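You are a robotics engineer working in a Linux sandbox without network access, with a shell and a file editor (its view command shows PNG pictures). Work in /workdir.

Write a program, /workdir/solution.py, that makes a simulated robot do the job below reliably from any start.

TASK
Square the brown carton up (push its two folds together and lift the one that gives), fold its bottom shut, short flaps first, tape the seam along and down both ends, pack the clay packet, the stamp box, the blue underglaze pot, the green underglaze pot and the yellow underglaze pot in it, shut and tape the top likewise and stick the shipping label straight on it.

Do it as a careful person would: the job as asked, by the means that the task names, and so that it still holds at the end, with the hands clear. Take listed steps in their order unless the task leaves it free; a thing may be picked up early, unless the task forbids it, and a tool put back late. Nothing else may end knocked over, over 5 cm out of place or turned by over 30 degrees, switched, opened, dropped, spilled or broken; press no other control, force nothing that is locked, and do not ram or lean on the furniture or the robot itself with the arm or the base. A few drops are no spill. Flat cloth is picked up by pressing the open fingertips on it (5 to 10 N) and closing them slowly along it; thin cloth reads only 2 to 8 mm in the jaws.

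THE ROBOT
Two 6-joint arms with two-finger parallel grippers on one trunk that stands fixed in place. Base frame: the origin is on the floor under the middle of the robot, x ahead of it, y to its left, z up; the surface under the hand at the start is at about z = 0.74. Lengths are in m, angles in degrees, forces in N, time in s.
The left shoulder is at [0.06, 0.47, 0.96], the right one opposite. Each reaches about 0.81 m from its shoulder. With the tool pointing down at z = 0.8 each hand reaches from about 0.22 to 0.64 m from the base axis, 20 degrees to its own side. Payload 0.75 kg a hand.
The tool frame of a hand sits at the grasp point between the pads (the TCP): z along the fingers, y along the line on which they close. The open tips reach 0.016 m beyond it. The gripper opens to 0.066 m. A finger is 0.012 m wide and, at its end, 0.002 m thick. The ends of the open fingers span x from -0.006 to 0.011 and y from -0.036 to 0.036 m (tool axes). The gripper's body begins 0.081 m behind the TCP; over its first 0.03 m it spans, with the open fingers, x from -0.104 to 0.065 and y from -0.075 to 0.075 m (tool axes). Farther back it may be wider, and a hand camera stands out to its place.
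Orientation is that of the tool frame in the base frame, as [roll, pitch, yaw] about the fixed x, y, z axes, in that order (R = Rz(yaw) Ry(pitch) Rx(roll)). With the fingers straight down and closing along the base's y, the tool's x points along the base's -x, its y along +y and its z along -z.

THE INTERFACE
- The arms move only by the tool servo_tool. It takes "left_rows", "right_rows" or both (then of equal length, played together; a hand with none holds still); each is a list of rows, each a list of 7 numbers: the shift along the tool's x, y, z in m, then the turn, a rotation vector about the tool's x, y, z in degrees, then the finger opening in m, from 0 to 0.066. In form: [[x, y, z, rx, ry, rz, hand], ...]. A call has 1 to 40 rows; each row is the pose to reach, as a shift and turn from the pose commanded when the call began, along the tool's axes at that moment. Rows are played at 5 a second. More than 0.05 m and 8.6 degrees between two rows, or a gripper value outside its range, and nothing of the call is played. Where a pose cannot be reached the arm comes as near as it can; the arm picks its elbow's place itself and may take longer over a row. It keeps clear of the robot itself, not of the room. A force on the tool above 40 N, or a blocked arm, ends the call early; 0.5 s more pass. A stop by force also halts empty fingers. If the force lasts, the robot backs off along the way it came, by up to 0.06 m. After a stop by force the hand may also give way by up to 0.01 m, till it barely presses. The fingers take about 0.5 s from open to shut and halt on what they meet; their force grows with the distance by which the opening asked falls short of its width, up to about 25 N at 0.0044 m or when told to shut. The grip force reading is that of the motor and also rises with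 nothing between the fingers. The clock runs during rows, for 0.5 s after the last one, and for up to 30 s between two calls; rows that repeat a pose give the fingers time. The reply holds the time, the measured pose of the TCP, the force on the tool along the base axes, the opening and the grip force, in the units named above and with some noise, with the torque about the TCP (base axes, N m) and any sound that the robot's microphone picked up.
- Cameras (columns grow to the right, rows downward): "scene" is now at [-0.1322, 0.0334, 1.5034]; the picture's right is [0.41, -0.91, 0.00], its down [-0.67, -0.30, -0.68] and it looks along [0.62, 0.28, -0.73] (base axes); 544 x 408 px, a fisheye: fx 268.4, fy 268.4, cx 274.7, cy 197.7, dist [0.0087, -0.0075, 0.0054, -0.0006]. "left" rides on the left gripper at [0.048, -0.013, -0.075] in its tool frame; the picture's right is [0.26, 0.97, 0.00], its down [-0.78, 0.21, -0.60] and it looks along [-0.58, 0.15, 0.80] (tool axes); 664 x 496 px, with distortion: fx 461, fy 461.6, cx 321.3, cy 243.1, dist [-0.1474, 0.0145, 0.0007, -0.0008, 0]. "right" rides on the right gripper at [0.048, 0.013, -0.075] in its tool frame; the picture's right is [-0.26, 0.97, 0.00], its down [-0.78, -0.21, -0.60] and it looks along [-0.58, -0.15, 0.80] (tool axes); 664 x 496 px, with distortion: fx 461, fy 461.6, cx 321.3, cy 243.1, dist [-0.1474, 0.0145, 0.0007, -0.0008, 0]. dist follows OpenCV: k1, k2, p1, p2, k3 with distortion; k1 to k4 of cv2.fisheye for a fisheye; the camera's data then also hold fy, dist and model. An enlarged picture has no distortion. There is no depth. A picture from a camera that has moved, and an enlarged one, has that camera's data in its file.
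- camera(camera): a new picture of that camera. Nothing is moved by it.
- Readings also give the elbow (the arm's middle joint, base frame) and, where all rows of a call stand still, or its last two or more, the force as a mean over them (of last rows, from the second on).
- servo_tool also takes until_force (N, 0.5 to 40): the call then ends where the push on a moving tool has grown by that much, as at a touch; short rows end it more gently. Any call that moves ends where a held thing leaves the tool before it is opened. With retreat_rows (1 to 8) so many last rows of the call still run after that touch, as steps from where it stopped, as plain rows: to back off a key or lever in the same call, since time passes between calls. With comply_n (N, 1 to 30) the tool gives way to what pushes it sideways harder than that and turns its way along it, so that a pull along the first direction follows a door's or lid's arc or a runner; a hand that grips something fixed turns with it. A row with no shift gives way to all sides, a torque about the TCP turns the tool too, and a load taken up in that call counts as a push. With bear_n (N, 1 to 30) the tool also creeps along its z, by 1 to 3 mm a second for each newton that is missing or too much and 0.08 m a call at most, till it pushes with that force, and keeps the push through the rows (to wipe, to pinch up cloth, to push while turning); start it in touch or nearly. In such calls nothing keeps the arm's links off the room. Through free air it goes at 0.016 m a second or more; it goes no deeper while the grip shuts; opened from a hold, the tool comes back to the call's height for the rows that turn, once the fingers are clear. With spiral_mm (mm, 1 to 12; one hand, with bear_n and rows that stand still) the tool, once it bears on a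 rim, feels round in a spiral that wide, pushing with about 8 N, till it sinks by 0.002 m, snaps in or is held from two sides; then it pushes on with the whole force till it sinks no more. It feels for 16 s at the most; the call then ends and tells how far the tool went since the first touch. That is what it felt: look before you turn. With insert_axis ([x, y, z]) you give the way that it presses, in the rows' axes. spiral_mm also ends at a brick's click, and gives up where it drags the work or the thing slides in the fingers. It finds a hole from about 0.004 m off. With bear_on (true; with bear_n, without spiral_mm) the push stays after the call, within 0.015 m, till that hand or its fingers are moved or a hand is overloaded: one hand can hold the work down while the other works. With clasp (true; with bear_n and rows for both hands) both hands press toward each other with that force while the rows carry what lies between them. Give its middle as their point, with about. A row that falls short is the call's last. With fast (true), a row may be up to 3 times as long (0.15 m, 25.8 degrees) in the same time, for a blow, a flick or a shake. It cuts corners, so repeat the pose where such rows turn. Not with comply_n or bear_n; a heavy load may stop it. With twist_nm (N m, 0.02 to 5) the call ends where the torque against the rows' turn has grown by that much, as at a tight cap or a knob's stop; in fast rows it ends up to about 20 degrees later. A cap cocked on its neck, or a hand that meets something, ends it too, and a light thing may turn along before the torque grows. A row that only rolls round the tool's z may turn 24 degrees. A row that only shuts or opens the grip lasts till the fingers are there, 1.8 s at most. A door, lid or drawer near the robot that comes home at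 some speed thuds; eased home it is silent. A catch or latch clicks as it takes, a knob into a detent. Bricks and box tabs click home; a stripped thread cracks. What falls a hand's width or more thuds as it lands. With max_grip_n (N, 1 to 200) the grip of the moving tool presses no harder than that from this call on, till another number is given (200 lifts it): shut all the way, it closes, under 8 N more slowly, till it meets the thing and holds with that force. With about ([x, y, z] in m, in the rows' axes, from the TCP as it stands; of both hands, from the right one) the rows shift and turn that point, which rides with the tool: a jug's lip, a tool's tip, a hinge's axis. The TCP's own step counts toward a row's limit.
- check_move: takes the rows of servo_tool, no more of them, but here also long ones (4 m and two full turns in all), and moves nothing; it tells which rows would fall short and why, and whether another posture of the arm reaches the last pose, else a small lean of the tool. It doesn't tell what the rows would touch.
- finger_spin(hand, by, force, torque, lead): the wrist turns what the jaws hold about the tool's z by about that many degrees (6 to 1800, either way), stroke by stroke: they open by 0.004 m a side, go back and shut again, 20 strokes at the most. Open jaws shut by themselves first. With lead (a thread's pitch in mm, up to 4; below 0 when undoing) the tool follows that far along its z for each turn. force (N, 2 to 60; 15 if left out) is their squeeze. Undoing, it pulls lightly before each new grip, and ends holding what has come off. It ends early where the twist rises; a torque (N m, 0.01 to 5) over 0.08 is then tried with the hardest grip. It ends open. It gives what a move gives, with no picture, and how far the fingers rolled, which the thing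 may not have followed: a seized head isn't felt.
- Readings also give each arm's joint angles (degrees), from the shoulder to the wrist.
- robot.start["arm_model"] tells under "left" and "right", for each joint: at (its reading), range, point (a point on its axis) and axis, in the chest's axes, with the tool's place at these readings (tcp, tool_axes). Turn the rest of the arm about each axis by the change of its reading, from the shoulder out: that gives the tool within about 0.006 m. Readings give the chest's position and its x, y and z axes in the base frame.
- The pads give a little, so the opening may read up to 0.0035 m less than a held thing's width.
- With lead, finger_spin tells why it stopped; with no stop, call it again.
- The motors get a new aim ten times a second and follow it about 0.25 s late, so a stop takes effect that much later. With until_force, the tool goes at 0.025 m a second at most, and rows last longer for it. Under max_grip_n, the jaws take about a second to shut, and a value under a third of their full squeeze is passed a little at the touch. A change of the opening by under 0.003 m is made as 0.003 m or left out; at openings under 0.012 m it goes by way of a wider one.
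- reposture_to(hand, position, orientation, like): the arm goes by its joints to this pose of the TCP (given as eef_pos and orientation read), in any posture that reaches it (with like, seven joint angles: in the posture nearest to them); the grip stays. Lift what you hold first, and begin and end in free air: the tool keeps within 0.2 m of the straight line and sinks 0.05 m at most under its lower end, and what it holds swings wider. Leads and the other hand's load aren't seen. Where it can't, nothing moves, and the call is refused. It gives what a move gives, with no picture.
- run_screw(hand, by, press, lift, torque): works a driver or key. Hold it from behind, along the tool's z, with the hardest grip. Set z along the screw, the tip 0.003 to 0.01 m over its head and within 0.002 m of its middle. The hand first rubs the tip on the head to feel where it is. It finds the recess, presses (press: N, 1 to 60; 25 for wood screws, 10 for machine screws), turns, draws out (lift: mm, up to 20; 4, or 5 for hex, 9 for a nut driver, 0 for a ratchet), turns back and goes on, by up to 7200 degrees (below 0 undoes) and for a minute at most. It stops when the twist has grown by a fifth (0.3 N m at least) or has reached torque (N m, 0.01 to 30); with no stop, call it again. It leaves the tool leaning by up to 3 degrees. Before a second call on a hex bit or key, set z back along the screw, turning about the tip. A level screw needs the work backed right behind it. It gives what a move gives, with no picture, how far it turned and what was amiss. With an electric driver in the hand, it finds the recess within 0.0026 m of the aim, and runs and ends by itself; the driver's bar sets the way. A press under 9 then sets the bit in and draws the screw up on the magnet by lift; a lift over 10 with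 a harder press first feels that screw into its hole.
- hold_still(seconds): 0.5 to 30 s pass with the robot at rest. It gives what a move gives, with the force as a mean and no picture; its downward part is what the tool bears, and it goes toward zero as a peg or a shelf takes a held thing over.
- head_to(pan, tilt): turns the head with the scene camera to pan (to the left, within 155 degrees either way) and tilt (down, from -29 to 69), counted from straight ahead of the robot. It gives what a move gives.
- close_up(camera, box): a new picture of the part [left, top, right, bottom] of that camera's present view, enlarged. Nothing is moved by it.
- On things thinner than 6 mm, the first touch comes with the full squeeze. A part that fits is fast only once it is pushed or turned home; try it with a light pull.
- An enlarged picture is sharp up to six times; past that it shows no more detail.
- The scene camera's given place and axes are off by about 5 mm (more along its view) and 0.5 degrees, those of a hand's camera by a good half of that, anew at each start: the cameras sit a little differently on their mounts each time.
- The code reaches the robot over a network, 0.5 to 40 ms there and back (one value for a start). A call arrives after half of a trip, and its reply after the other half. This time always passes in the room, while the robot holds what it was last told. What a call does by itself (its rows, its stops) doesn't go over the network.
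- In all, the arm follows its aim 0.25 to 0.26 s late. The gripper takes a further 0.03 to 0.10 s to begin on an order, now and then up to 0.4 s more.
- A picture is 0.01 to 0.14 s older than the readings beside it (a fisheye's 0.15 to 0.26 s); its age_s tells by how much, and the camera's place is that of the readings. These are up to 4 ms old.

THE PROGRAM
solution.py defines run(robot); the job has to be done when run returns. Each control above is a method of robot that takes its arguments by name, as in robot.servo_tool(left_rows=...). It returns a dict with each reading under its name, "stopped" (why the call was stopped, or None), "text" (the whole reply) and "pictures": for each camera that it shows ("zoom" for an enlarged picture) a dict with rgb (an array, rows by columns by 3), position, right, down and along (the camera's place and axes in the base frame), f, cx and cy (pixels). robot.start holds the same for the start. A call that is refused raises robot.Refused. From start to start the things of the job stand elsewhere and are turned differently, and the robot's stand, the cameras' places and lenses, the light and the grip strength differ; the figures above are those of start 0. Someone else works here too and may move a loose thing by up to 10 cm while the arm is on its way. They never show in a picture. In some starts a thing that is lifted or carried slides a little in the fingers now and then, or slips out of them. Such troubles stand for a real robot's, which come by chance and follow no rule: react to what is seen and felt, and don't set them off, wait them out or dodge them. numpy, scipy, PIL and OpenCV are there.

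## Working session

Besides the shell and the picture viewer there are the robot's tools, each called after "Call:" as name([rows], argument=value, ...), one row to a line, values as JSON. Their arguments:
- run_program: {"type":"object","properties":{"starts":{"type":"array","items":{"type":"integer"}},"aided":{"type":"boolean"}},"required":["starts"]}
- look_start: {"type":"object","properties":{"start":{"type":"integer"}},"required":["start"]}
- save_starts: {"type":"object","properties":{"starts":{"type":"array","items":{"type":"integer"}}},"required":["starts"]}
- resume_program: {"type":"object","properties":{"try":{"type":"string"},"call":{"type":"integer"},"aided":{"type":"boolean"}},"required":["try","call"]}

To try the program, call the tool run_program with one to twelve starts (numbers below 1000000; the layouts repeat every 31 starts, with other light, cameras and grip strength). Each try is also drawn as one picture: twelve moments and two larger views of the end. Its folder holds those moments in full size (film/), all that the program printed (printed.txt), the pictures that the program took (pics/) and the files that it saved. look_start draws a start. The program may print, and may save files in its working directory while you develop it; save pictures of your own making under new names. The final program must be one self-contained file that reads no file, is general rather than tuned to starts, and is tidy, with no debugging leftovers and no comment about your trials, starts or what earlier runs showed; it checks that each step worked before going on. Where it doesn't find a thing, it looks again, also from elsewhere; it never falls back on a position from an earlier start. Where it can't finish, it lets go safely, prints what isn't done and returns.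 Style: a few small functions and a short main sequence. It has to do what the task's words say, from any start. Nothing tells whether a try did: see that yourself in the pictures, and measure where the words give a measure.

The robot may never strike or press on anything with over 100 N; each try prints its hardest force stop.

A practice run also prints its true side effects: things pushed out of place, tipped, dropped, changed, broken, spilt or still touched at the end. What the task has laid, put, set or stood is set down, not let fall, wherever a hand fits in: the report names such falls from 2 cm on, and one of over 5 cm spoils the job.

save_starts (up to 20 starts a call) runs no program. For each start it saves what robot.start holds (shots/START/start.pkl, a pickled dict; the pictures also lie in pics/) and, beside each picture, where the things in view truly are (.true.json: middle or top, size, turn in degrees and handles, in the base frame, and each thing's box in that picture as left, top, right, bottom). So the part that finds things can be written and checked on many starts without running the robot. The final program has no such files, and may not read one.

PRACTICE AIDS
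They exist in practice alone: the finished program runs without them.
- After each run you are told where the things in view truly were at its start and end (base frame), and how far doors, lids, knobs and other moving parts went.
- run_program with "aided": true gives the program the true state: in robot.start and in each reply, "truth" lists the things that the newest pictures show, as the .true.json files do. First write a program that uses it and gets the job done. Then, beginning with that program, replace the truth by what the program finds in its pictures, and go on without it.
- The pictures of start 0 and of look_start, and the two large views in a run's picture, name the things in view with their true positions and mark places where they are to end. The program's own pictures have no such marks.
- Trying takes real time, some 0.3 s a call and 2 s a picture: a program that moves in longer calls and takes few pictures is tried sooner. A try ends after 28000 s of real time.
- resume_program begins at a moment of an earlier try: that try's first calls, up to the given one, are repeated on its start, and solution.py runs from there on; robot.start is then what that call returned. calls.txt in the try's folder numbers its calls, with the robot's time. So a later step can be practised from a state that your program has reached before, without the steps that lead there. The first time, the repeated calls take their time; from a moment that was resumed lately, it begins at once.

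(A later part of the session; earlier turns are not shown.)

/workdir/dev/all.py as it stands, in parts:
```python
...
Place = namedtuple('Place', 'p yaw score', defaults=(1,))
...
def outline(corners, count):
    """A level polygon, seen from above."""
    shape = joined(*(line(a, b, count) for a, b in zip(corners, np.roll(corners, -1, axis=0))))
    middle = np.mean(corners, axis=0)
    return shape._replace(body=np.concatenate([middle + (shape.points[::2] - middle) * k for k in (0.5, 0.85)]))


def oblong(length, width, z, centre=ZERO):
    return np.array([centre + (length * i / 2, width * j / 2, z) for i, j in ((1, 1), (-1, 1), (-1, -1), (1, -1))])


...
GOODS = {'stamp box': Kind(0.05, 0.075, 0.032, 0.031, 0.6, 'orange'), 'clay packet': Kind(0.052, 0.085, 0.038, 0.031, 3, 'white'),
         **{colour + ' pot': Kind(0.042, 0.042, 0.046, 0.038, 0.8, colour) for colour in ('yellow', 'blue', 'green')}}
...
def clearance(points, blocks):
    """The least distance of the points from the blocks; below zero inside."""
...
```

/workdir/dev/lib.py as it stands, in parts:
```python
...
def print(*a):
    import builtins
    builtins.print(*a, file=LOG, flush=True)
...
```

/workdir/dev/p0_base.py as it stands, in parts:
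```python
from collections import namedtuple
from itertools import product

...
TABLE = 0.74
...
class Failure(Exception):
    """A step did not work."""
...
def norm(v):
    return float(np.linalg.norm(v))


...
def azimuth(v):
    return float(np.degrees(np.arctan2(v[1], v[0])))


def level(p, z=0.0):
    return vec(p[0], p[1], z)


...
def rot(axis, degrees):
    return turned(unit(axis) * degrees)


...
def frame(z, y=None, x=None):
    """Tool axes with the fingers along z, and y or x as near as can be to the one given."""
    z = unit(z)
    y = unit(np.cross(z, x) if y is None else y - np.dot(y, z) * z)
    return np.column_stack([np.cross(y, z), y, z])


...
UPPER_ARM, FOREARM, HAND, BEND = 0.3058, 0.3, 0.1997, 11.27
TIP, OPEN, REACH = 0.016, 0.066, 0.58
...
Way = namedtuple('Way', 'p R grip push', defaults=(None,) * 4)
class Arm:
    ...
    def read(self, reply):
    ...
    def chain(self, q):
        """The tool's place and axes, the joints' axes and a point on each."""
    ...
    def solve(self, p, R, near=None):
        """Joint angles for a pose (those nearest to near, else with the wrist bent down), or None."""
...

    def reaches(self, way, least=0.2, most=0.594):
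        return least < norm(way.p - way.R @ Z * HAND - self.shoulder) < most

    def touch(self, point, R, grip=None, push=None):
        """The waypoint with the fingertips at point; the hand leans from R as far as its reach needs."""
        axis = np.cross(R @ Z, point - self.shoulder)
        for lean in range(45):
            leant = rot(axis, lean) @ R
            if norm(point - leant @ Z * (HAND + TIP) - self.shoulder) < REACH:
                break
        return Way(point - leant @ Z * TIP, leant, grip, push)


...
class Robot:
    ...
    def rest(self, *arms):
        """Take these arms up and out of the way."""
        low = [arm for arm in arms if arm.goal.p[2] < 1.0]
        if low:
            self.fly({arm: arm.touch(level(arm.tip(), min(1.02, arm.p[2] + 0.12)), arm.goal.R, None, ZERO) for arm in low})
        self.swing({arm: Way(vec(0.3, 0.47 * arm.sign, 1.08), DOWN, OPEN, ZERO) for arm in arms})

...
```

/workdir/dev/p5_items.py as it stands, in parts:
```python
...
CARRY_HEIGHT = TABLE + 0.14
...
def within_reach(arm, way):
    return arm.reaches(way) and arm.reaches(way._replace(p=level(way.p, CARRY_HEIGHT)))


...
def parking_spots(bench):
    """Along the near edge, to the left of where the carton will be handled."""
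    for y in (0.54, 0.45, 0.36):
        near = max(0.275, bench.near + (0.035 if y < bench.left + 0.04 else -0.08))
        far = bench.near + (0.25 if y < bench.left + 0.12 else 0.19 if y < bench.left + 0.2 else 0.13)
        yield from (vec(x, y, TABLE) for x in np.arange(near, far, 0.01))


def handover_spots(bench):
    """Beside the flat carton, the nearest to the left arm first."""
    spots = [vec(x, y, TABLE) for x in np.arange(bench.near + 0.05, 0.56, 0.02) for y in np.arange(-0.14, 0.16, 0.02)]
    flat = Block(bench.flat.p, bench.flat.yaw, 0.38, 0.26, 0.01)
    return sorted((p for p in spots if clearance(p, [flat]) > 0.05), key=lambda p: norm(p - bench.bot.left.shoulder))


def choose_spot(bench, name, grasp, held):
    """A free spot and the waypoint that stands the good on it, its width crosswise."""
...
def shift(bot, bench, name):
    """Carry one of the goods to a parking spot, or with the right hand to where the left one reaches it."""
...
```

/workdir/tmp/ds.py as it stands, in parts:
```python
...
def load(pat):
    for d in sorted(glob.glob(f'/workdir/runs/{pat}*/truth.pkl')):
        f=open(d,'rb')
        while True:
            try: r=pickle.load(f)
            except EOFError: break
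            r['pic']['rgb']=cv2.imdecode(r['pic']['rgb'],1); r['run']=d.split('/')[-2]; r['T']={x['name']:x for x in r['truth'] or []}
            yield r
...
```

```bash
cd /workdir && cat dev/p5_items.py dev/e17.py dev/dbg.py dev/b.sh dev/mock.py dev/l.sh dev/m.py
```

```text
# ---------------------------------------------------------------- the goods

CARRY_HEIGHT = TABLE + 0.14

# The way of each just over the carton's floor (along the seam, across it); it pushes the one before to the end wall.
# The flat goods lie at the ends, so that the short flaps have room to fold in.
PACKING = {'stamp box': [(-0.042, 0.004)], 'clay packet': [(0.028, 0.004), (-0.028, 0.004), (0.05, 0.004)],
           'yellow pot': [(-0.018, 0.004), (0.034, 0.004), (-0.016, 0.004), (-0.016, 0.047)],
           'blue pot': [(-0.004, -0.025), (-0.016, -0.047)], 'green pot': [(0.02, 0.001)]}


# Points on the outside of the open hand (tool axes): the fingers, the rail and the two cameras.
HAND_POINTS = np.array([(x, y * side, z) for side in (1, -1) for x, y, z in (
    (0, 0.036, 0.016), (0, 0.046, -0.012), (0, 0.056, -0.04), (0.02, 0.075, -0.07), (-0.02, 0.075, -0.07), (0.065, 0.025, -0.063), (-0.104, 0.025, -0.096))])

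# How a hand takes one of the goods: its closing line turned from the good's width, its lean about that line, and its roll.
Grasp = namedtuple('Grasp', 'arm twist lean roll')


def grasp_way(grasp, name, place, grip=None):
    toward = azimuth(place.p - grasp.arm.shoulder)
    closing = heading(toward + 90 + wrap(place.yaw + grasp.twist - toward - 90, 180))
    R = rot(closing, grasp.lean) @ rot(np.cross(Z, closing), grasp.roll) @ frame(-Z, closing)
    return Way(level(place.p, TABLE + GOODS[name].grasp), R, grip)


def within_reach(arm, way):
    return arm.reaches(way) and arm.reaches(way._replace(p=level(way.p, CARRY_HEIGHT)))


def choose_grasp(bench, name, arms):
    """The most upright grasp that is within reach and keeps clear of the neighbours."""
    place, blocks, pot = bench.goods[name], bench.blocks(name), name.endswith('pot')

    def awkwardness(g):
        return abs(g.lean) + 3 * abs(g.roll) + (0 if pot else 1.5 * abs(g.twist)) + 35 * arms.index(g.arm)

    options = product(arms, range(-90, 90, 15) if pot else range(-16, 17, 8), range(-40, 41, 5), [0] if pot else range(-16, 17, 4))
    best, lowest = None, np.inf
    for grasp in sorted(map(Grasp._make, options), key=awkwardness):
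        if awkwardness(grasp) > lowest:
            break
        way = grasp_way(grasp, name, place)
        if within_reach(grasp.arm, way):
            cost = awkwardness(grasp) + 3000 * max(0, 0.012 - clearance(way.p + HAND_POINTS @ way.R.T, blocks)) + 2 * abs(way.R[0, 1])
            if cost < lowest:
                best, lowest = grasp, cost
    if best is None:
        raise Failure(f'the {name} is out of reach')
    return best


def travel(bot, arm, way, height):
    """Up to that height, and on it to over way."""
    if arm.goal.p[2] < height - 0.005:
        bot.fly({arm: arm.touch(level(arm.goal.p, height) + arm.goal.R @ Z * TIP, arm.goal.R)})
    bot.swing({arm: way._replace(p=level(way.p, height))})


def holds(arm, name):
    return -0.008 < arm.width - GOODS[name].width < 0.005


def try_pick(bot, bench, name, grasp, height):
    """Look at the good from close by, take it and lift it."""
    arm, kind, place = grasp.arm, GOODS[name], bench.goods[name]
    way = grasp_way(grasp, name, place, OPEN)
    travel(bot, arm, way, height)
    bot.fly({arm: Way(way.p - way.R @ vec(-0.012, 0, 0.04) + Z * abs(way.R[2, 0]) * 0.03)})
    seen = fit_good(bot.picture(arm), name, [place], 0.02, 10)
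    log('   seen', name, grasp[1:], seen and (mm(seen.p - place.p), round(seen.yaw - place.yaw), round(seen.score, 2)))
    if not seen:
        return False
    way = Way(level(seen.p, way.p[2]), rot(Z, seen.yaw - place.yaw) @ way.R)
    bot.fly({arm: way._replace(p=way.p - way.R @ Z * 0.04)}, 0.1)
    if not bot.move({arm: way}, 0.06) or norm(arm.p - way.p) > 0.009:
        return False
    bot.move({arm: [Way(grip=0)] * 6}, max_grip_n=18)
    log('   grip', name, arm.width)
    if not holds(arm, name):
        return False
    arm.hold(kind.weight, ZERO, ZERO)
    return bot.move({arm: Way(level(way.p, height))}, 0.12) and holds(arm, name)


def let_go(bot, arm, opening, height):
    arm.hold(0, ZERO, ZERO)
    bot.move({arm: [Way(grip=opening)] * 3}, max_grip_n=200)
    bot.fly({arm: arm.touch(level(arm.goal.p, height) + arm.goal.R @ Z * TIP, arm.goal.R, None, ZERO)}, 0.12)


def pick(bot, bench, name, arms, height):
    for _ in range(4):
        grasp = choose_grasp(bench, name, arms)
        if try_pick(bot, bench, name, grasp, height):
            return grasp
        let_go(bot, grasp.arm, OPEN, height)
        bot.rest(grasp.arm)
        bench.see_good(name)
    raise Failure(f'the {name} cannot be picked up')


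def set_down(bot, arm, name, point, height):
    bot.move({arm: Way(point - Z * 0.002)}, 0.04)
    log('   down', arm)
    let_go(bot, arm, GOODS[name].width + 0.008, height)


def parking_spots(bench):
    """Along the near edge, to the left of where the carton will be handled."""
    for y in (0.54, 0.45, 0.36):
        near = max(0.275, bench.near + (0.035 if y < bench.left + 0.04 else -0.08))
        far = bench.near + (0.25 if y < bench.left + 0.12 else 0.19 if y < bench.left + 0.2 else 0.13)
        yield from (vec(x, y, TABLE) for x in np.arange(near, far, 0.01))


def handover_spots(bench):
    """Beside the flat carton, the nearest to the left arm first."""
    spots = [vec(x, y, TABLE) for x in np.arange(bench.near + 0.05, 0.56, 0.02) for y in np.arange(-0.14, 0.16, 0.02)]
    flat = Block(bench.flat.p, bench.flat.yaw, 0.38, 0.26, 0.01)
    return sorted((p for p in spots if clearance(p, [flat]) > 0.05), key=lambda p: norm(p - bench.bot.left.shoulder))


def choose_spot(bench, name, grasp, held):
    """A free spot and the waypoint that stands the good on it, its width crosswise."""
    arm, kind = grasp.arm, GOODS[name]
    room = outline(oblong(kind.length + 0.03, 0.106, TABLE), 6)
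    upright = rot(held[:, 1] * (1, 1, 0), grasp.lean) @ frame(-Z, held[:, 1])
    turns = [wrap(yaw - azimuth(held[:, 1])) for yaw in (90, -90)] if arm.sign > 0 else [0, 20, -20, 40, -40]
    for spot in (parking_spots if arm.sign > 0 else handover_spots)(bench):
        for turn in turns if clearance(spot + np.r_[room.points, room.body] * (1, 1, 0), bench.blocks(name)) > 0 else ():
            way = Way(level(spot, TABLE + kind.grasp), rot(Z, turn) @ upright)
            q = arm.solve(way.p, way.R)
            if within_reach(arm, way) and q is not None and q[4] > 0 and abs(q[5]) < 150:
                return Place(spot, azimuth(way.R[:, 1])), way
    raise Failure(f'there is no room for the {name}')


def shift(bot, bench, name):
    """Carry one of the goods to a parking spot, or with the right hand to where the left one reaches it."""
    grasp = pick(bot, bench, name, bot.arms, CARRY_HEIGHT)
    arm = grasp.arm
    place, way = choose_spot(bench, name, grasp, arm.goal.R)
    travel(bot, arm, way, CARRY_HEIGHT)
    bot.fly({arm: Way(way.p + Z * 0.02)}, 0.1)
    set_down(bot, arm, name, way.p, CARRY_HEIGHT)
    bench.goods[name] = place
    if arm is bot.right:
        bot.rest(arm)
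        bench.see_good(name)


def clear_the_table(bot, bench):
    """Stand the goods aside, the nearest to the left arm first."""
    for _ in range(12):
        waiting = [name for name, place in bench.goods.items() if place.p[1] < 0.345]
        if not waiting:
            return
        shift(bot, bench, min(waiting, key=lambda name: norm(bench.goods[name].p - bot.left.shoulder)))
    raise Failure('the goods cannot be stood aside')


def pack(bot, bench, name, box):
    left, height = bot.left, box.top[2] + 0.12
    pick(bot, bench, name, [left], height)
    path = [level(box.top + box.t * t + box.s * s, TABLE + 0.01 + GOODS[name].grasp) for t, s in PACKING[name]]
    travel(bot, left, Way(path[0], frame(-Z, x=-box.s if PACKING[name][0][1] > 0 else box.s)), height)
    bot.fly({left: Way(path[0] + Z * 0.07)}, 0.12)
    bot.move({left: [Way(point + Z * 0.02) for point in path]}, 0.05)
    log('   in', left)
    set_down(bot, left, name, path[-1], height)
    del bench.goods[name]
def main(b):
    L,R=b.arms; b.quiet=True
    B=b.bench=Bench(b); log(mm((B.near,B.left)),*[(k,mm(v.p[:2]),round(v.yaw)) for k,v in dict(B.goods,gun=B.gun,flat=B.flat,label=B.label).items()])
    clear_the_table(b,B); b.rest(L); log(b.n,*[(k[:2],mm(v.p-B.see_good(k).p)) for k,v in list(B.goods.items())]); b.zoom(vec(.36,.42,.76),.25)
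    goal=Place(vec(.39,-.2,TABLE),-90); show=lambda:log(b.n,'flat',mm(B.see_flat().p),round(B.flat.yaw))
    slide_flat(b,B.flat,goal._replace(yaw=B.flat.yaw),{R:ZERO}); b.rest(R); show()
    spots={a:min((vec(i,j,0) for i in(-.15,0,.15) for j in(-.09,0,.09)),key=lambda p:max(norm(on_flat(f,p)-a.shoulder) for f in(B.flat,goal))) for a in b.arms}
    slide_flat(b,B.flat,goal,spots); b.rest(L,R); show()

# ---- DEV ONLY
import builtins, json, pickle
np.set_printoptions(precision=4, suppress=True, linewidth=200)
LOG = None
RESUME = None
def log(*a):
    global LOG
    if LOG is None: LOG = open('log.txt', 'w')
    builtins.print(*a, file=LOG, flush=True)
def mm(v): return ','.join(str(int(round(x * 1000))) for x in v)
def ii(v): return ','.join(str(int(round(x))) for x in v)
Arm.__str__ = lambda s: f"{s.side[0].upper()} p{mm(s.p)} e{mm(s.p-s.goal.p)} r{ii(rotvec(s.R@s.goal.R.T))} f{ii(s.force)} w{s.width*1000:.0f} q{ii(s.q)} |"
_Robot = Robot
class Robot(_Robot):
    tag = bench = None
    def snap(s, cam='scene'): return s.call('camera', camera=cam)['pictures'][cam]
    def __init__(s, api):
        s.n = 0; s.last = api.start; s.quiet = False; s.mem = {}; s.heard = []
        if RESUME:
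            s.api = api; st = pickle.loads(RESUME); s.n = st['n']; s.mem = st['mem']
            s.left, s.right = Arm.__new__(Arm), Arm.__new__(Arm); s.arms = (s.left, s.right)
            for a, k in zip(s.arms, ('left', 'right')): a.hold(0, ZERO, ZERO); a.__dict__.update(st[k]); a.goal = Way(*a.goal); a.goal_q = a.q
            s.scene = dict(st['scene'], rgb=np.zeros((408, 544, 3), np.uint8)); s.correction = st.get('correction', (ZERO, np.eye(3), np.ones(3, np.float32)))
            if st.get('bench'):
                s.bench = Bench.__new__(Bench); s.bench.__dict__.update({k: (Place(*v) if isinstance(v, tuple) else {n: Place(*p) for n, p in v.items()} if isinstance(v, dict) else v) for k, v in st['bench'].items()}, bot=s)
        else: super().__init__(api)
        s.sf = open('state.pkl', 'wb'); s.tf = open('truth.pkl', 'wb')
    def save(s):
        st = dict(n=s.n, mem=s.mem, scene={k: v for k, v in (s.scene or {}).items() if k != 'rgb'}, correction=s.correction, bench=s.bench and {k: (tuple(v) if isinstance(v, tuple) else {n: tuple(p) for n, p in v.items()} if isinstance(v, dict) else v) for k, v in s.bench.__dict__.items() if k != 'bot'}, **{a.side: dict(a.__dict__, goal=tuple(a.goal)) for a in s.arms})
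        pickle.dump(st, s.sf); s.sf.flush()
    def call(s, name, **kw):
        s.save(); s.n += 1
        r = s.last = super().call(name, **kw)
        if name in ('camera', 'close_up'):
            for k, p in r['pictures'].items(): pickle.dump(dict(n=s.n, cam=k, tag=s.tag, truth=r.get('truth'), pic=dict(p, rgb=cv2.imencode('.png', p['rgb'])[1]), correction=s.correction, arms=[(a.p, a.R, a.width, a.q) for a in s.arms]), s.tf); s.tf.flush()
        if name == 'servo_tool':
            extra = [l for l in r['text'].split('\n') if l and not l.startswith(('t:', 'left', 'right', 'chest', 'head', 'stops so far', 'truth'))]
            if extra: log('   !', s.n, *[e[:300] for e in extra])
        return r
    def play(s, steps, options):
        for a in steps[0]:
            q = a.goal_q
            for i, st in enumerate(steps):
                q2 = a.solve(st[a].p, st[a].R, q)
                if q2 is None: log('   ! no IK', s.n + 1, a.side, i, mm(st[a].p), 'd', round(norm(st[a].p - st[a].R @ Z * HAND - a.shoulder), 3)); break
                if np.abs(q2 - q).max() > 40: log('   ! jump', s.n + 1, a.side, i, ii(q), ii(q2))
                q = q2
        ok = super().play(steps, options)
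        if not s.quiet or not ok: log(s.n, *steps[0])
        return ok
    def truth(s):
        t = s.last.get('truth') or []
        return {x['name']: x for x in t}
    def angles(s):
        T = s.truth()
        log('   T', ' '.join(sorted(''.join(w[0] for w in k.split()[2:4]) + '=' + str(round(t['now'])) for k, t in T.items() if 'now' in t)), *[(mm(t.get('centre', t.get('top'))), t.get('yaw'), t.get('tilt')) for k, t in T.items() if k in ('brown carton', 'brown carton inside')])
    def st(s, box, k=''):
        T = s.truth(); B = lambda p: mm([(np.array(p) - box.top) @ a for a in (box.t, box.s, Z)])
        log(k, *[n[0] + ':' + B(T['brown carton ' + n + ' wall']['centre']) for n in ('left', 'right') if 'brown carton ' + n + ' wall' in T], *[a.side[0].upper() + B(a.tip()) + ' e' + mm(a.p - a.goal.p) for a in s.arms],
            ' '.join(sorted(''.join(w[0] for w in k.split()[2:4]) + '=' + str(round(t['now'])) for k, t in T.items() if 'now' in t and 'back wall' not in k and 'right wall' not in k)))
    def gun(s):
        t = s.truth().get('red tape gun'); log('   G', t and {k: v for k, v in t.items() if k in ('centre', 'yaw', 'tilt', 'handles', 'foot_top_z')})
    def parts(s, word='carton'):
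        for k, t in s.truth().items():
            if word in k: log('   P', k, *[t[x] for x in ('centre', 'top', 'size', 'yaw', 'tilt', 'now', 'foot_top_z') if x in t])
def rep(b,box,k=''):
    R=b.right; g=b.truth().get('red tape gun'); T=b.truth()
    ang=' '.join(sorted(''.join(w[0] for w in n.split()[2:4])+'='+str(round(t['now'])) for n,t in T.items() if 'now' in t and 'back wall' not in n and 'right wall' not in n))
    B=lambda p:mm([(np.array(p)-box.top)@a for a in(box.t,box.s,Z)])
    if not g: return log(k,'no gun',ang)
    h=np.array(g['handles'][0]); d=unit(np.array(g['centre'])-h); G0=R.R@GUN_GRIP.R.T; gz=unit(np.cross(d,G0[:,1])); gx=cos(11)*d-sin(11)*np.cross(gz,d); gy=np.cross(gz,gx)
    log(k,'true',B(h+gx*ROLLER[0]+gy*ROLLER[1]),'be',round(np.degrees(np.arctan2(-gx[2],-gx@box.t))),'read',B(R.p+R.R@R.lever),'w',R.width,*[n[0]+':'+B(T['brown carton '+n+' wall']['centre']) for n in('left',) if 'brown carton '+n+' wall' in T],*[x for x in ang.split() if not 86<int(x[3:])<96])
def loadpic(f):
    p = json.load(open(f[:-4] + '.json')); p['rgb'] = cv2.imread(f)[..., ::-1].copy()
    for k in ('position', 'right', 'down', 'along'): p[k] = np.array(p[k])
    return p
def run(api):
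    b = Robot(api)
    try: main(b)
    except Failure as e:
        import traceback; log('FAILURE', e, [(f.name, f.lineno) for f in traceback.extract_tb(e.__traceback__)][1:])
    finally: b.save()
def true_goods(b):
    b.snap(); out={}
    for k,t in b.truth().items():
        n=k.replace(' underglaze','')
        if n in GOODS: out[n]=Place(np.array(t['centre']),t['yaw'] if 'pot' not in n else 90)
    return out
def true_box(b,z=None,near=110):
    b.snap(); T=b.truth(); C=lambda n:T.get('brown carton'+n) and np.array(T['brown carton'+n]['centre'])
    f,k,l,r=C(''),C(' back wall'),C(' left wall'),C(' right wall')
    if f is not None and k is not None: c=(f+k)/2; az=azimuth(f-k)+90
    elif l is not None and r is not None: c=(l+r)/2; az=azimuth(l-r)
    else: log('   no walls',[n for n in T if 'carton' in n]); return Box(*b.mem['box'])
    box=box_at(level(c,z or c[2]+.052),near+wrap(az-near,180)); b.mem['box']=tuple(box); log('   box',mm(box.top),round(azimuth(box.t),1),'c',mm(c),*([round(azimuth(l-r)%180,1)] if l is not None and r is not None else [])); return box
def true_roller(b,box):
    b.snap(); R=b.right; g=b.truth().get('red tape gun')
    h=np.array(g['handles'][0]); d=unit(np.array(g['centre'])-h); G0=R.R@GUN_GRIP.R.T; gz=unit(np.cross(d,G0[:,1])); gx=cos(11)*d-sin(11)*np.cross(gz,d); gy=np.cross(gz,gx)
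    return (h+gx*ROLLER[0]+gy*ROLLER[1]-box.top)@np.column_stack([box.t,box.s,Z])
#!/bin/bash
# b.sh NAME [RUN CALL]
cd /workdir; cat dev/p?_*.py dev/dbg.py > dev/all.py; cat dev/all.py dev/$1.py > solution.py
if [ -n "$2" ]; then python3 - "$2" "$3" <<'PY'
import sys,glob,pickle
sys.path.insert(0,'/workdir/dev')
d=sorted(glob.glob(f'/workdir/runs/{sys.argv[1]}*'))[0]
f=open(d+'/state.pkl','rb'); st=[]
while True:
    try: st.append(pickle.load(f))
    except EOFError: break
st=[x for x in st if x['n']==int(sys.argv[2])][-1]
open('/workdir/solution.py','a').write(f'\nRESUME = {pickle.dumps(st)!r}\n'); print(d)
PY
fi
python3 -m py_compile solution.py
# kinematic dry run of solution.py with layouts as perception: mock.py STARTS [q]
import sys,os,pickle,runpy,numpy as np,importlib.util,time
from scipy.spatial.transform import Rotation as Ro
os.chdir('/workdir/tmp'); spec=importlib.util.spec_from_file_location('sol','/workdir/solution.py'); S=importlib.util.module_from_spec(spec); spec.loader.exec_module(S); g=S.__dict__
Ls=pickle.load(open('layouts.pkl','rb'))
class Api:
    def __init__(s,n):
        s.start=pickle.load(open(f'/workdir/shots/{n}/start.pkl','rb')); s.t=0
        s.k={k:g['Arm'](k,s.start) for k in('left','right')}
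        s.c={k:(a.p,a.R) for k,a in s.k.items()}; s.w={k:.066 for k in s.k}
        if g.get('RESUME'):
            st=pickle.loads(g['RESUME'])
            for k in s.k: s.c[k]=st[k]['command']; s.k[k].q=st[k]['q']
    def reply(s):
        r=dict(stopped=None,text='',pictures={})
        for k,(p,R) in s.c.items():
            q=s.k[k].solve(p,R,s.k[k].q); s.k[k].q=s.k[k].q if q is None else q
            r.update({k+'_eef_pos':p,k+'_orientation':Ro.from_matrix(R).as_euler('xyz',degrees=True),k+'_contact_force':np.zeros(3),k+'_width':s.w[k],k+'_joint angles':np.insert(s.k[k].q,2,0)})
        return r
    def servo_tool(s,**kw):
        for k in s.k:
            rows=kw.get(k+'_rows')
            if rows:
                assert len(rows)<=40,len(rows); a=np.array([[0]*7]+rows,float); assert a[1:,6].min()>=0 and a[:,6].max()<=.066
                assert np.linalg.norm(np.diff(a[:,:3],axis=0),axis=1).max()<=.05
                Q=Ro.from_rotvec(a[:,3:6],degrees=True); m=np.degrees((Q[:-1].inv()*Q[1:]).magnitude()).max(); assert m<=8.6,m
                p,R=s.c[k]; lo=999; fast=0
                for row,Qi in zip(a[1:],Q[1:]):
                    q=s.k[k].solve(p+R@row[:3],R@Qi.as_matrix(),s.k[k].q)
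                    if q is not None: fast=max(fast,abs(q-s.k[k].q).max()); s.k[k].q=q; lo=min(lo,abs(q[4]))
                if fast>25: g['log']('   ! wrist',k,'min q5',round(lo),'step',round(fast),where())
                s.c[k]=(p+R@a[-1,:3],R@Q[-1].as_matrix()); s.w[k]=a[-1,6]; n=len(rows)
        s.t+=n/5+.5
        return s.reply()
    def __getattr__(s,n): return lambda **kw:s.reply()
def where():
    import traceback; return [(f.name,f.lineno) for f in traceback.extract_stack() if 'solution' in f.filename and f.name not in('run','main','play','move','call','fly','swing','<genexpr>')]
def patch(l):
    P=lambda v:S.Place(*v)
    def init(s,bot):
        s.bot=bot; bot.rest(*bot.arms); s.near,s.left=l['table']; s.label=P(l['label']); s.flat=P(l['flat']); s.goods={k:P(v) for k,v in l['goods'].items()}; s.gun=P(l['gun'] or (S.vec(.564,-.617,.769),-2))
    S.Bench.__init__=init; S.Bench.see_good=lambda s,n,*a:s.goods[n]; S.Bench.see_flat=lambda s:s.flat; S.Bench.see_gun=lambda s:s.gun
    S.Robot.zoom=S.Robot.picture=S.Robot.look=S.Robot.snap=lambda *a:None
    S.fit_good=lambda pic,name,gs,*a:gs[0]; S.holds=lambda *a:True; S.Arm.trim=lambda s:None; S.Arm.compensate0=getattr(S.Arm,'compensate0',S.Arm.compensate)
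    def comp(s,way): s.compensate0(way); return way.p,way.R
    S.Arm.compensate=comp
    if os.path.exists('/workdir/dev/mockx.py'): exec(open('/workdir/dev/mockx.py').read(),dict(S=S,l=l,np=np))
for n in (range(31) if sys.argv[1]=='all' else eval(sys.argv[1]+',')):
    patch(Ls[n]); S.LOG=None; api=Api(n); g['run'](api); S.LOG and S.LOG.close()
    t=open('log.txt').read().split('\n'); pat=tuple(os.environ.get('G','').split('|')) if os.environ.get('G') else ()
    print(n,f'{api.t:.0f}s',*[l for l in t if l.startswith(('   !','FAIL')+pat) or (len(sys.argv)>2 and l[:1].isdigit())],sep='\n' if len(sys.argv)>2 else ' ')
#!/bin/bash
d=$(ls -td /workdir/runs/*$2/ | head -1); cat $d/log.txt | sed 's/ [a-z][bt]=-\?0\b//g; s/(the readings.*//; s/; the commanded pose.*//' | if [ "$1" = q ]; then cat; else sed 's/ q[-0-9,]*//g'; fi | cut -c1-250; tail -8 $d/printed.txt
#!/usr/bin/env python3
# montage: m.py RUN [cols] [size] [filter...]  -> tmp/m.png
import sys,glob,cv2,numpy as np,os
run=sys.argv[1]
cv2.imwrite('/workdir/tmp/m.png',np.zeros((8,8,3),np.uint8))
d=sorted(glob.glob(f'/workdir/runs/{run}*'),key=os.path.getmtime)[-1] if run!='-' else sorted(glob.glob('/workdir/runs/*'),key=os.path.getmtime)[-1]
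cols=int(sys.argv[2]) if len(sys.argv)>2 else 3
S=int(sys.argv[3]) if len(sys.argv)>3 else 500
fs=[f for f in sorted(glob.glob(d+'/pics/*.png')) if not os.path.basename(f).startswith('000')]
fl=sys.argv[4:]
def ok(f):
    b=os.path.basename(f); n=int(b.split('_')[0])
    if not fl: return 'scene' not in b
    nums=[x for x in fl if x[0].isdigit()]; cams=[x for x in fl if not x[0].isdigit()]
    a=not nums or any((int(x.split('-')[0])<=n<=int(x.split('-')[-1])) for x in nums)
    return a and (any(c in b for c in cams) if cams else True)
ims=[]
for f in fs:
    if not ok(f): continue
    i=cv2.imread(f); k=S/max(i.shape[:2]); i=cv2.resize(i,None,fx=k,fy=k,interpolation=cv2.INTER_AREA if k<1 else cv2.INTER_CUBIC)
    cv2.putText(i,os.path.basename(f)[:-4],(4,16),0,0.55,(0,255,255),2); ims.append(i)
H=max(i.shape[0] for i in ims)
ims=[np.pad(i,((0,H-i.shape[0]),(0,S-i.shape[1]),(0,0))) for i in ims]
while len(ims)%cols: ims.append(ims[0]*0)
cv2.imwrite('/workdir/tmp/m.png',np.vstack([np.hstack(ims[r:r+cols]) for r in range(0,len(ims),cols)]))
print(d,len(ims))
```

```bash
cd /workdir && for f in e2 e7 e8 e12 e13 e15; do echo "#### $f"; cat dev/$f.py; done
```

```text
#### e2
def main(b):
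    L,R=b.arms; b.look(-12,48); u=-Y; b.quiet=True
    C0=vec(.429,-.042,TABLE); A=C0-u*.113; C=C0+u*.263
    FL=lambda e:frame(sloped(u,e),x=-X); RR=frame(sloped(-u,52),x=-Z)
    tl=lambda p,e=65,push=ZERO:at_tip(p,FL(e),0,push)
    tr=lambda p,push=ZERO:at_tip(p-RR@X*.008,RR,.04,push)
    b.swing({L:tl(A-u*.02+Z*.12),R:tr(C+u*.02+Z*.12)})
    b.fly({L:tl(A-u*.018+Z*.025),R:tr(C+u*.025+Z*.025)},.1)
    b.move({L:tl(A-u*.018+Z*.003,push=-Z*4),R:tr(C+u*.025+Z*.005,-Z*3)},.04)
    zl,zr=L.p[2],R.p[2]
    b.move({L:Way(level(tl(A).p,zl),push=-Z*4+u*9),R:Way(level(tr(C).p,zr),push=-Z*3-u*9)},.04)
    A=level(L.tip(),zl-.0145); pr=level(R.p,zr); A[0]=pr[0]=.429; b.quiet=False
    b.move({L:tl(A,push=-Z*5+u*20),R:Way(pr,push=-u*20-Z*2)},.04)
    arc=lambda th:(u*(cos(th)-1)+Z*(sin(th)-.035))*.147
    ls,rs=[],[]
    for th,F,e,s in ((12,18,65,0),(25,11,62,.015),(45,7,58,.04),(62,5,53,.075),(75,4,49,.105),(86,3,46,.125)):
        d=unit(u*.37+arc(th)); ls.append(tl(A+u*s,e,-Z*2+d*(F+2)));rs.append(Way(pr+arc(th)+u*s,push=-d*F))
    b.move({L:ls,R:rs},.05); b.angles()
    A=level(A+u*s,TABLE); pr=pr+u*s
    b.move({R:Way(pr+arc(88),push=-Z*9-u*3)}); b.angles()
    roof=lambda th,along:A+u*(along+.147*cos(th))+Z*(.147*sin(th)+.007)
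    b.move({L:[tl(A-u*.03+Z*.02,46),tl(A-u*.04+Z*.19,55),tl(roof(88,.07)+Z*.03,60)]},.12); b.angles()
    b.move({L:tl(roof(88,.07),60,-Z*10-u*2)},.04); b.angles(); b.zoom(roof(88,.11),.2)
    b.move({R:[Way(R.goal.p+u*.01+Z*.02,push=ZERO),tr(roof(88,.19)+Z*.02)]}); b.angles()
    b.move({R:tr(roof(88,.19),-Z*11-u*2)},.04); b.angles()
    b.move({L:[tl(roof(88,.07)+Z*.03,60),tl(roof(88,-.15)+Z*.1,60)]},.12); b.angles()
    for top in (135,145,155,165):
        b.move({R:[tr(roof(th,.19),-Z*F-u*F*k) for th,F,k in ((100,10,.25),(112,8,.1),(125,6,0),(135,5,0),(top,4,0))]},.07); b.angles()
        b.zoom(roof(135,.11),.24)
        b.move({R:[tr(roof(th,.19),-Z*F) for th,F in ((135,3),(125,3),(112,3),(100,3),(88,3))]},.07); b.angles()
        b.move({R:tr(roof(85,.19)+Z*.02)}); b.angles()
        th=[t['now'] for k,t in b.truth().items() if 'left wall' in k and 'now' in t][0]
        b.move({R:tr(roof(th,.19)+Z*.02)}); b.move({R:[tr(roof(th,.19),-Z*8),tr(roof(88,.19),-Z*10-u*2)]},.05); b.angles()
#### e7
def main(b):
    L,R=b.arms; b.quiet=True
    b.fly({R:Way(R.goal.p+Z*.05,push=ZERO)}); b.look(-12,48)
    c=vec(.444,-.171,TABLE); f0=-3; f1=45
    def hand(P,az,be,e,grip,r=.05,off=ZERO):
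        f=heading(az); H=P-sloped(f,be)*.187+sloped(f,be-90)*.155; z=sloped(f,e)
        return Way(H-z*r+off,frame(z,x=np.cross(f,Z)),grip)
    P0=c+heading(f0)*.131
    w=hand(P0,f0,0,25,.066,.11,-Z*.035)
    b.swing({R:w._replace(p=w.p+Z*.1),L:Way(vec(.3,.4,1.05),DOWN)}); b.fly({R:w,L:Way()}); b.fly({R:hand(P0,f0,0,25,.066,.05,-Z*.018),L:Way()},.06)
    b.move({R:[hand(P0,f0,0,25,.02),hand(P0,f0,0,25,0),Way(),Way()]},.03)
    end=vec(.395,-.05,TABLE); P1=end-heading(f1)*.079
    b.move({R:[hand(P0,f0,15,40,0),hand((P0+P1)/2,(f0+f1)/2,24,52,0),hand(P1,f1+2,26,52,0),hand(P1,f1,27,52,0)]}); b.angles()
    b.move({R:[hand(P1,f1,be,e,0,.05,-Z*dz) for be,e,dz in((35,54,.007),(45,58,.009),(60,62,.009),(75,63,.006),(90,64,0))]})
    b.move({R:[Way(grip=.04),Way()]}); b.fly({R:hand(P1,f1,90,64,.04,.14)}); b.fly({R:Way(R.goal.p-Y*.15)}); b.zoom(end+Z*.13,.25); b.angles()
    b.quiet=False
    def see():
        b.picture('scene'); T=b.truth().get('brown carton inside'); box=box_at(level(T['top'],.927),T['yaw']+180) if T else box_at(level(end,.927),135); b.mem['box']=tuple(box); return box
    fold_short_flaps(b,see()); b.angles(); box=see(); fold_long_flaps(b,box); hold_long_flaps(b,box); b.angles(); b.zoom(box.top,.2)
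#### e8

def see(b):
    b.picture('scene'); T=b.truth().get('brown carton inside'); box=box_at(level(T['top'],.927),T['yaw']+180) if T else box_at(vec(.4,-.07,.927),135); b.mem['box']=tuple(box); b.st(box); return box
def main(b):
    b.look(-12,48); b.quiet=True
    spread_long_flaps(b,see(b),55); fold_short_flaps(b,see(b)); box=see(b); fold_long_flaps(b,box); hold_long_flaps(b,box); b.angles(); b.zoom(box.top,.2)
#### e12
def main(b):
    L,R=b.arms; b.look(-12,48); b.quiet=True
    b.swing({L:Way(vec(.3,.47,1.05),DOWN),R:Way(vec(.3,-.4,1.05),DOWN)})
    slots=[vec(x,y,0) for y in(.45,.36) for x in(.5,.39,.28)]
    G=true_goods(b)
    for (n,p),s in zip(sorted(G.items(),key=lambda k:-k[1].p[1]),slots): park(b,n,p,s)
    b.swing({L:Way(vec(.22,.3,1.1),DOWN)}); log({k:(mm(v.p),v.yaw) for k,v in true_goods(b).items()}); b.zoom(vec(.4,.4,.76),.25)
    box=true_box(b,.93); c=box.top-Z*CLASP_DEPTH; d=azimuth(box.t)-SLANT; air=vec(.38,-.04,.99); end=level(air,TABLE+CLASP_DEPTH); F=15; b.quiet=False
    b.swing(clasp(b,c+Z*.08,d,12,0,.07)); b.fly(clasp(b,c,d,12,0,.05)); b.move(clasp(b,c,d,12,F),.04); b.zoom(c,.25); b.angles()
    for p,dd,ro in((c+Z*.04,d,12),(air,100,12),(air,100,-78),(air,100,-168),(end+Z*.03,100,-168),(end,100,-168)):
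        if not b.move(clasp(b,p,dd,ro,F)): return
        b.zoom(c+Z*.03,.28); b.angles()
        if norm(L.p-R.p)<.225 and b.last.get("t"): return
    b.fly(together([clasp(b,end,100,-168),clasp(b,end+Z*.01,100,-168,0,.05),clasp(b,end+Z*.12,100,-168,0,.07,30)]),.1); true_box(b); b.angles()
#### e13
def main(b):
    L,R=b.arms; b.look(5,50); b.quiet=True
    b.fly({a:Way(a.goal.p+Z*.08) for a in b.arms})
    box=true_box(b,.851,90)
    P=box_at(vec(.36,.06,.851),90)
    pinch_short_flaps(b,b.arms,box,0); drag(b,box,P,.5); bend_short_flaps(b,P,0,85); b.call('hold_still',seconds=5); bend_short_flaps(b,P,85,50)
    let_go_of_short_flaps(b,b.arms,P,50); box=true_box(b,.851,90); spread_long_flaps(b,box,104,5); box=true_box(b,.851,90); b.angles()
    travel(b,L,Way(vec(.25,.25,0),DOWN),1.1); pinch_short_flaps(b,[R],box,50)
    box=true_box(b,.851,90); b.angles(); G=true_goods(b)
    for name in PACKING:
        pack(b,name,G[name],box)
    travel(b,L,Way(vec(.3,.4,0),DOWN),1.0); P=box; box=true_box(b,.851,90); b.angles(); b.zoom(box.top,.2)
    log({k:mm([(v.p-box.top)@box.t,(v.p-box.top)@box.s,v.p[2]]) for k,v in true_goods(b).items()})
    pinch_short_flaps(b,[L],P,50); bend_short_flaps(b,P,50,0); W=box_at(vec(.4,-.06,.851),138); drag(b,P,W,2); b.angles(); let_go_of_short_flaps(b,b.arms,W,0)
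    box=true_box(b,.851,138); b.angles(); fold_short_flaps(b,box); box=true_box(b,.851,138); b.angles(); b.zoom(box.top,.2)
    fold_long_flaps(b,box); hold_long_flaps(b,box); b.angles(); b.zoom(box.top,.2)
#### e15
def main(b):
    L,R=b.arms; b.quiet=True
    box=box_at(vec(.406,-.052,.854),131); H=vec(.362,-.482,.769); yaw=reachable_yaw(R,H,-17)
    roll_tape(b,box); put_gun_back(b,H,yaw,box); b.picture('scene'); b.gun(); b.zoom(box.top,.17); b.angles()
    b.swing({R:at_tip(box.top-box.t*.19+Z*.03,frame(sloped(box.t,85),x=-box.t),.066)}); b.picture('right')
```

View /workdir/start0/pics/000_scene.png

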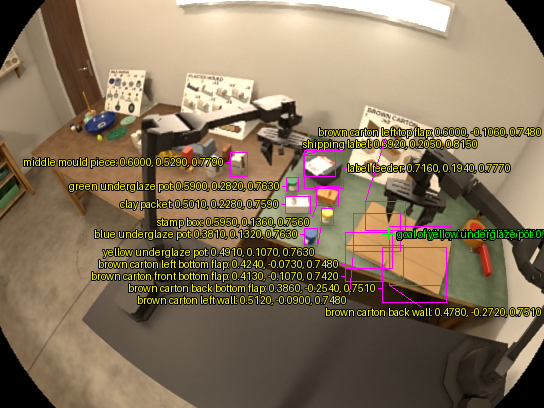

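```bash
cd /workdir && python3 -c "
import pickle,numpy as np
L=pickle.load(open('tmp/layouts.pkl','rb'))
f=lambda v:'%4d,%4d/%4d'%(v[0][0]*1000,v[0][1]*1000,v[1]) if v else ' '*14
print('n near left |  flat | gun | label | stamp clay yel blue green')
for n in range(31):
    l=L[n]; print('%2d %.2f %.2f'%(n,*l['table']),'|',f(l['flat']),'|',f(l['gun']),'|',f(l['label']),'|',*[f(v)[:14 if 'pot' not in k else 9] for k,v in l['goods'].items()])
"
```

```text
n near left |  flat | gun | label | stamp clay yel blue green
 0 0.34 0.34 |  491,-198/-101 |  509,-541/   5 |  692, 205/ -25 |  595, 136/ 179  501, 228/  25  491, 107  381, 132  590, 282
 1 0.24 0.34 |  419,-195/ -75 |  412,-478/  13 |  561, 171/ -31 |  437, 167/ -42  319, 255/  60  596, -82  304, 118  544, 303
 2 0.29 0.29 |  490,-230/ -82 |  508,-585/   8 |  616, 200/  -3 |  509,  56/ -89  501, 221/ 177  426, 182  349, 126  418,  14
 3 0.24 0.34 |  434,-148/ -11 |  440,-550/   7 |  629, 100/   2 |  425,  62/ -95  554, 242/ -22  310,  76  548, 125  381, 168
 4 0.29 0.34 |  480,-184/-109 |  437,-524/   8 |  635, 142/   0 |  433,  72/  70  492, 232/-147  373, 293  313, 171  348, 104
 5 0.24 0.39 |  399,-180/ -81 |  356,-498/  -5 |  574, 175/  -2 |  465, 139/ -99  540, 319/ -61  404,  58  369, 176  318, 311
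 6 0.24 0.29 |  434,-203/ -70 |  400,-535/  10 |  587, 101/   3 |  430,  47/ -86  486, 180/-129  332,  46  298, 125  390, 123
 7 0.24 0.39 |  407,-146/ -76 |  396,-438/   0 |  590, 271/  22 |  468, 152/ 127  453, 282/  64  325, 318  366, 250  338, 158
 8 0.24 0.28 |  424,-227/ -90 |  383,-570/   8 |  585,  92/   0 |  462,  27/ 105  395, 248/ 107  499, 186  387, 128  322, 170
 9 0.24 0.29 |  368,-269/ -86 |  381,-555/  11 |  624,  99/   8 |  420,  -2/  84  446, 201/  29  318,   9  304, 158  534, -96
10 0.22 0.34 |  375,-198/-128 |  357,-492/ -14 |  546, 134/ -26 |  312, 163/  78  365, 276/ 114  276, 250  515, 279  315,  89
11 0.24 0.29 |  462,-169/ -63 |  403,-555/ -10 |  539, 187/   5 |  604,  63/ -74  410, 199/ -79  401, 116  321, 207  281,  53
12 0.34 0.24 |  516,-310/ -64 |                |  582,   3/  -1 |  433,  38/  73  481, 167/  13  489, -61  400, 151  613, 151
13 0.29 0.39 |  457,-146/ -81 |  484,-534/  22 |  680, 185/ -15 |  544, 100/  63  475, 202/ 130  359, 121  587, 247  365, 217
14 0.24 0.34 |  446,-216/ -71 |  362,-510/  -4 |  603, 167/ -34 |  478, 132/ 122  308, 308/ -48  463, 237  403,  22  322, 138
15 0.29 0.29 |  436,-187/-106 |  412,-503/  11 |  620, 133/ -33 |  435, 263/-150  409,  68/   1  499, 100  307,  42  452, 167
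16 0.24 0.24 |  424,-278/ -90 |  387,-623/   8 |  585,  42/   0 |  405,  30/ -80  430, 107/ -86  377, 204  304,  32  509, 168
17 0.24 0.29 |  465,-227/  -6 |  354,-593/  13 |  595, 135/   6 |  529, -44/  66  441, 175/ -16  298,  -5  357, 107  403,  12
18 0.29 0.24 |  490,-286/ -69 |  395,-645/  -1 |  633,  88/   0 |  636, -91/ 164  341, 159/ 143  515, -21  477,  80  531, 206
19 0.24 0.34 |  452,-126/ -74 |  433,-568/  14 |  624, 114/  24 |  465, 266/-179  379, 195/ 174  305, 144  504, 118  357, 296
20 0.22 0.29 |  309,-265/ -85 |  376,-631/  25 |  545, 101/  -2 |  445,  24/ 112  383, 138/ -95  493,-101  277, 110  341,  37
21 0.24 0.19 |  471,-335/ -88 |  386,-647/ -12 |  553,  30/   4 |  623,-131/  47  362,  66/  47  319, -51  469, -29  464,  92
22 0.24 0.39 |  429,-117/ -90 |  366,-475/  -9 |  613, 182/  11 |  492, 137/ -51  393, 279/   7  318, 215  340, 128  501, 263
23 0.24 0.29 |  341,-239/ -82 |  403,-524/  -7 |  616,  59/  -2 |  467,  13/  73  482, 134/ -74  292,  -2  363, 248  362,  67
24 0.24 0.39 |  475,-173/ -73 |  403,-512/  11 |  583, 153/   6 |  488, 104/ -90  479, 312/ -62  404, 141  332, 331  320, 239
25 0.29 0.34 |  465,-192/ -66 |  447,-499/  -2 |  657, 114/  -3 |  547,  88/-177  440, 231/   4  417,  65  614, 274  324, 137
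26 0.24 0.34 |  449,-130/ -95 |  360,-579/  10 |  587, 221/ -14 |  466, 117/  72  411, 220/ -68  306, 144  314, 242  417, 303
27 0.29 0.34 |  474,-178/ -90 |  434,-520/   8 |  635, 142/   0 |  509, 120/  61  563, 270/ -24  382,  46  313, 274  470, 254
28 0.24 0.24 |  525,-279/ -90 |  408,-619/  19 |  612,  79/ -14 |  408, 107/ -24  319, 145/-176  336,-184  326,  -6  505, 124
29 0.29 0.39 |  453,-148/ -99 |  490,-453/  -9 |  654, 251/  10 |  478, 199/  85  361, 208/ 133  513, 293  393, 317  444, 104
30 0.29 0.39 |  474,-128/ -90 |  432,-460/   4 |  635, 192/   0 |  578, 299/ -81  383, 200/-173  572,  86  477, 337  320, 306
```

```bash
cd /workdir && python3 - <<'E'
import re
p='dev/p5_items.py'; s=open(p).read()
s=s.replace('''def within_reach(arm, way):
    return arm.reaches(way) and arm.reaches(way._replace(p=level(way.p, CARRY_HEIGHT)))
''','''def within_reach(arm, way):
    return arm.reaches(way) and arm.reaches(way._replace(p=level(way.p, CARRY_HEIGHT)))
''')
s=s[:s.index('def choose_spot')]+'''def choose_spot(bench, name, grasp, held):
    """A free spot, and the waypoint that stands the good on it."""
    arm, kind, blocks = grasp.arm, GOODS[name], bench.blocks(name)
    room = outline(oblong(0.106, kind.length + 0.03, 0), 6)
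    upright = rot(held[:, 1] * (1, 1, 0), grasp.lean) @ frame(-Z, held[:, 1])
    parking = product((90, -90, 0, 180), parking_spots(bench)) if arm.sign > 0 else []
    nearer = ((azimuth(held[:, 1]) + turn, spot) for spot in handover_spots(bench) for turn in (0, 20, -20, 40, -40))
    for yaw, spot in chain(parking, nearer):
        way = Way(level(spot, TABLE + kind.grasp), rot(Z, yaw - azimuth(held[:, 1])) @ upright)
        if within_reach(arm, way) and clearance(spot + np.r_[room.points, room.body] @ rot(Z, -yaw), blocks) > 0:
            return Place(spot, yaw), way
    raise Failure(f'there is no room for the {name}')


'''+s[s.index('def shift('):]
s=s.replace('''    if arm is bot.right:
        bot.rest(arm)
''','''    if place.p[1] < PARKED:
        bot.rest(arm)
''').replace('place.p[1] < 0.345]','place.p[1] < PARKED]').replace('CARRY_HEIGHT = TABLE + 0.14\n','CARRY_HEIGHT, PARKED = TABLE + 0.14, 0.345\n')
open(p,'w').write(s)
p='dev/p0_base.py'; s=open(p).read()
s=s.replace('''    def reaches(self, way, least=0.2, most=0.594):
        return least < norm(way.p - way.R @ Z * HAND - self.shoulder) < most
''','''    def reaches(self, way):
        """Whether the arm gets there at ease, with its wrist bent down."""
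        if not 0.2 < norm(way.p - way.R @ Z * HAND - self.shoulder) < 0.594:
            return False
        q = self.solve(way.p, way.R)
        return q is not None and q[1] < 66.5 and 15 < q[4] < 118 and abs(q[5]) < 150
''').replace('from itertools import product','from itertools import chain, product')
s=s.replace('''            if norm(point - leant @ Z * (HAND + TIP) - self.shoulder) < REACH:
                break''','''            wrist = point - leant @ Z * (HAND + TIP) - self.shoulder
            if norm(wrist) < REACH + min(0, 0.15 * (wrist[2] + 0.03)):
                break''')
open(p,'w').write(s)
E
sed -i 's/goal=Place(vec(.39,-.2,TABLE),-90)/goal=Place(vec(np.clip(B.label.p[0]-.21,B.near+.045,.39),-.12,TABLE),-90)/' dev/e17.py; dev/b.sh e17; G='   seen' python3 dev/mock.py all | sed 's/(.0,0,0., 0, 1)//g; s/   seen//g; s/ pot//g; s/ packet//; s/ box//g' | cut -c1-330
```

```text
0 131s  blue (-75, 0, 0)   clay (0, 0, 0)   green (-90, 0, 0)   yellow (-45, 0, 0)   stamp (0, -15, -8) 
1 150s  clay (0, 0, 0)   blue (15, 0, 0)   stamp (0, 0, 0)   green (60, 0, 0)   yellow (30, -25, 0)   yellow (-45, 0, 0) 
2 132s  blue (45, 0, 0)   yellow (0, 0, 0)   clay (0, 0, 0)   green (-30, 0, 0)   stamp (0, -15, 0) 
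3 131s  green (-75, 0, 0)   yellow (0, 0, 0)   clay (0, 0, 0)   stamp (0, 0, 0)   blue (-90, -5, 0) 
4 128s  yellow (-15, 0, 0)   blue (-90, 0, 0)   green (30, 0, 0)   clay (0, 0, 0)   stamp (0, 0, 0) 
5 124s  green (30, 0, 0)   blue (0, 0, 0)   clay (0, 0, 0)   stamp (0, 0, 0)   yellow (-90, 0, 0) 
6 130s  blue (45, 0, 0)   green (-15, 0, 0)   yellow (30, 0, 0)   clay (0, 0, 0)   stamp (0, 0, 0) 
7 120s  yellow (-60, 0, 0)   blue (0, 0, 0)   green (-45, 0, 0)   clay (0, 0, 0)   stamp (0, 0, 0) 
8 129s  green (60, 0, 0)   clay (0, 0, 0)   blue (0, 0, 0)   yellow (45, 0, 0)   stamp (0, -15, 0) 
9 157s  blue (-15, 0, 0)   clay (0, 0, 0)   yellow (15, 0, 0)   stamp (0, -5, 0)   green (-75, -10, 0)   green (-15, 0, 0) 
10 121s  yellow (-90, 0, 0)   clay (0, 0, 0)   stamp (-16, 0, 0)   green (-75, 0, 0)   blue (-30, 0, 0) 
11 133s  blue (15, 0, 0)   clay (0, 0, 0)   green (0, 0, 0)   yellow (-45, 0, 0)   stamp (-16, -35, 4) 
12 141s  blue (-90, 0, 0)   clay (0, 0, 0)   stamp (0, 0, 0)   green (60, -20, 0)   yellow (-90, -5, 0)   yellow (-15, 0, 0)  FAILURE a pose is out of reach [('main', 1235), ('slide_flat', 651), ('swing', 261)]
13 126s  green (0, 0, 0)   yellow (30, 0, 0)   clay (0, 0, 0)   blue (75, 0, 0)   stamp (0, -10, 0) 
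14 127s  clay (0, 0, 0)   green (-45, 0, 0)   yellow (-45, 0, 0)   stamp (0, 0, 0)   blue (45, 0, 0) 
15 129s  stamp (0, 0, 0)   blue (-45, 0, 0)   green (-90, 0, 0)   clay (0, 0, 0)   yellow (0, 0, 0) 
16 130s  yellow (0, 0, 0)   blue (-90, 0, 0)   clay (0, 0, 0)   green (-90, 0, 0)   stamp (0, 0, 0) 
17 143s  blue (60, 0, 0)   clay (0, 0, 0)   yellow (75, 0, 0)   green (-45, 0, 0)   stamp (0, -40, 0) 
18 164s  clay (0, 0, 0)   green (0, 0, 0)   blue (-45, 0, 0)   yellow (-90, -25, 0)   stamp (-16, -40, 0)   stamp (0, 0, 0) 
19 127s  green (60, 0, 0)   yellow (-75, 0, 0)   clay (0, 0, 0)   stamp (0, 0, 0)   blue (75, 0, 0) 
20 155s  blue (-90, 0, 0)   clay (0, 0, 0)   green (-30, 0, 0)   stamp (0, -10, 0)   yellow (45, 0, 0)   yellow (0, 0, 0) 
21 166s  clay (0, 0, 0)   green (0, 0, 0)   yellow (75, -5, 0)   blue (-15, -30, 0)   stamp (0, -25, -16)   stamp (0, 0, 0)     ! no IK 81 left 2 371,-178,761 d 0.583
22 125s  yellow (-30, 0, 0)   clay (0, 0, 0)   blue (-15, 0, 0)   green (75, 0, 0)   stamp (0, 0, 0) 
23 133s  blue (-45, 0, 0)   green (15, 0, 0)   yellow (-30, 0, 0)   clay (0, 0, 0)   stamp (0, -15, 0) 
24 124s  blue (45, 0, 0)   green (30, 0, 0)   clay (0, 0, 0)   yellow (45, 0, 0)   stamp (0, 0, 0) 
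25 131s  green (-45, 0, 0)   clay (0, 0, 0)   yellow (45, 0, 0)   blue (-60, -5, 0)   stamp (0, 0, -16) 
26 121s  blue (-75, 0, 0)   green (-90, 0, 0)   yellow (-45, 0, 0)   clay (0, 0, 0)   stamp (0, 0, 0) 
27 128s  blue (-90, 0, 0)   green (-45, 0, 0)   yellow (0, 0, 0)   clay (0, 0, 0)   stamp (0, 0, 0) 
28 157s  clay (0, 0, 0)   stamp (0, 0, 0)   blue (45, 0, 0)   green (75, 0, 0)   yellow (-30, 0, 0)   yellow (0, 0, 0) 
29 121s  blue (-15, 0, 0)   clay (0, 0, 0)   yellow (0, 0, 0)   stamp (0, 0, 0)   green (-60, 0, 0) 
30 125s  green (0, 0, 0)   clay (0, 0, 0)   blue (-60, 0, 0)   stamp (-16, 0, 0)   yellow (-45, -20, 0) 
```

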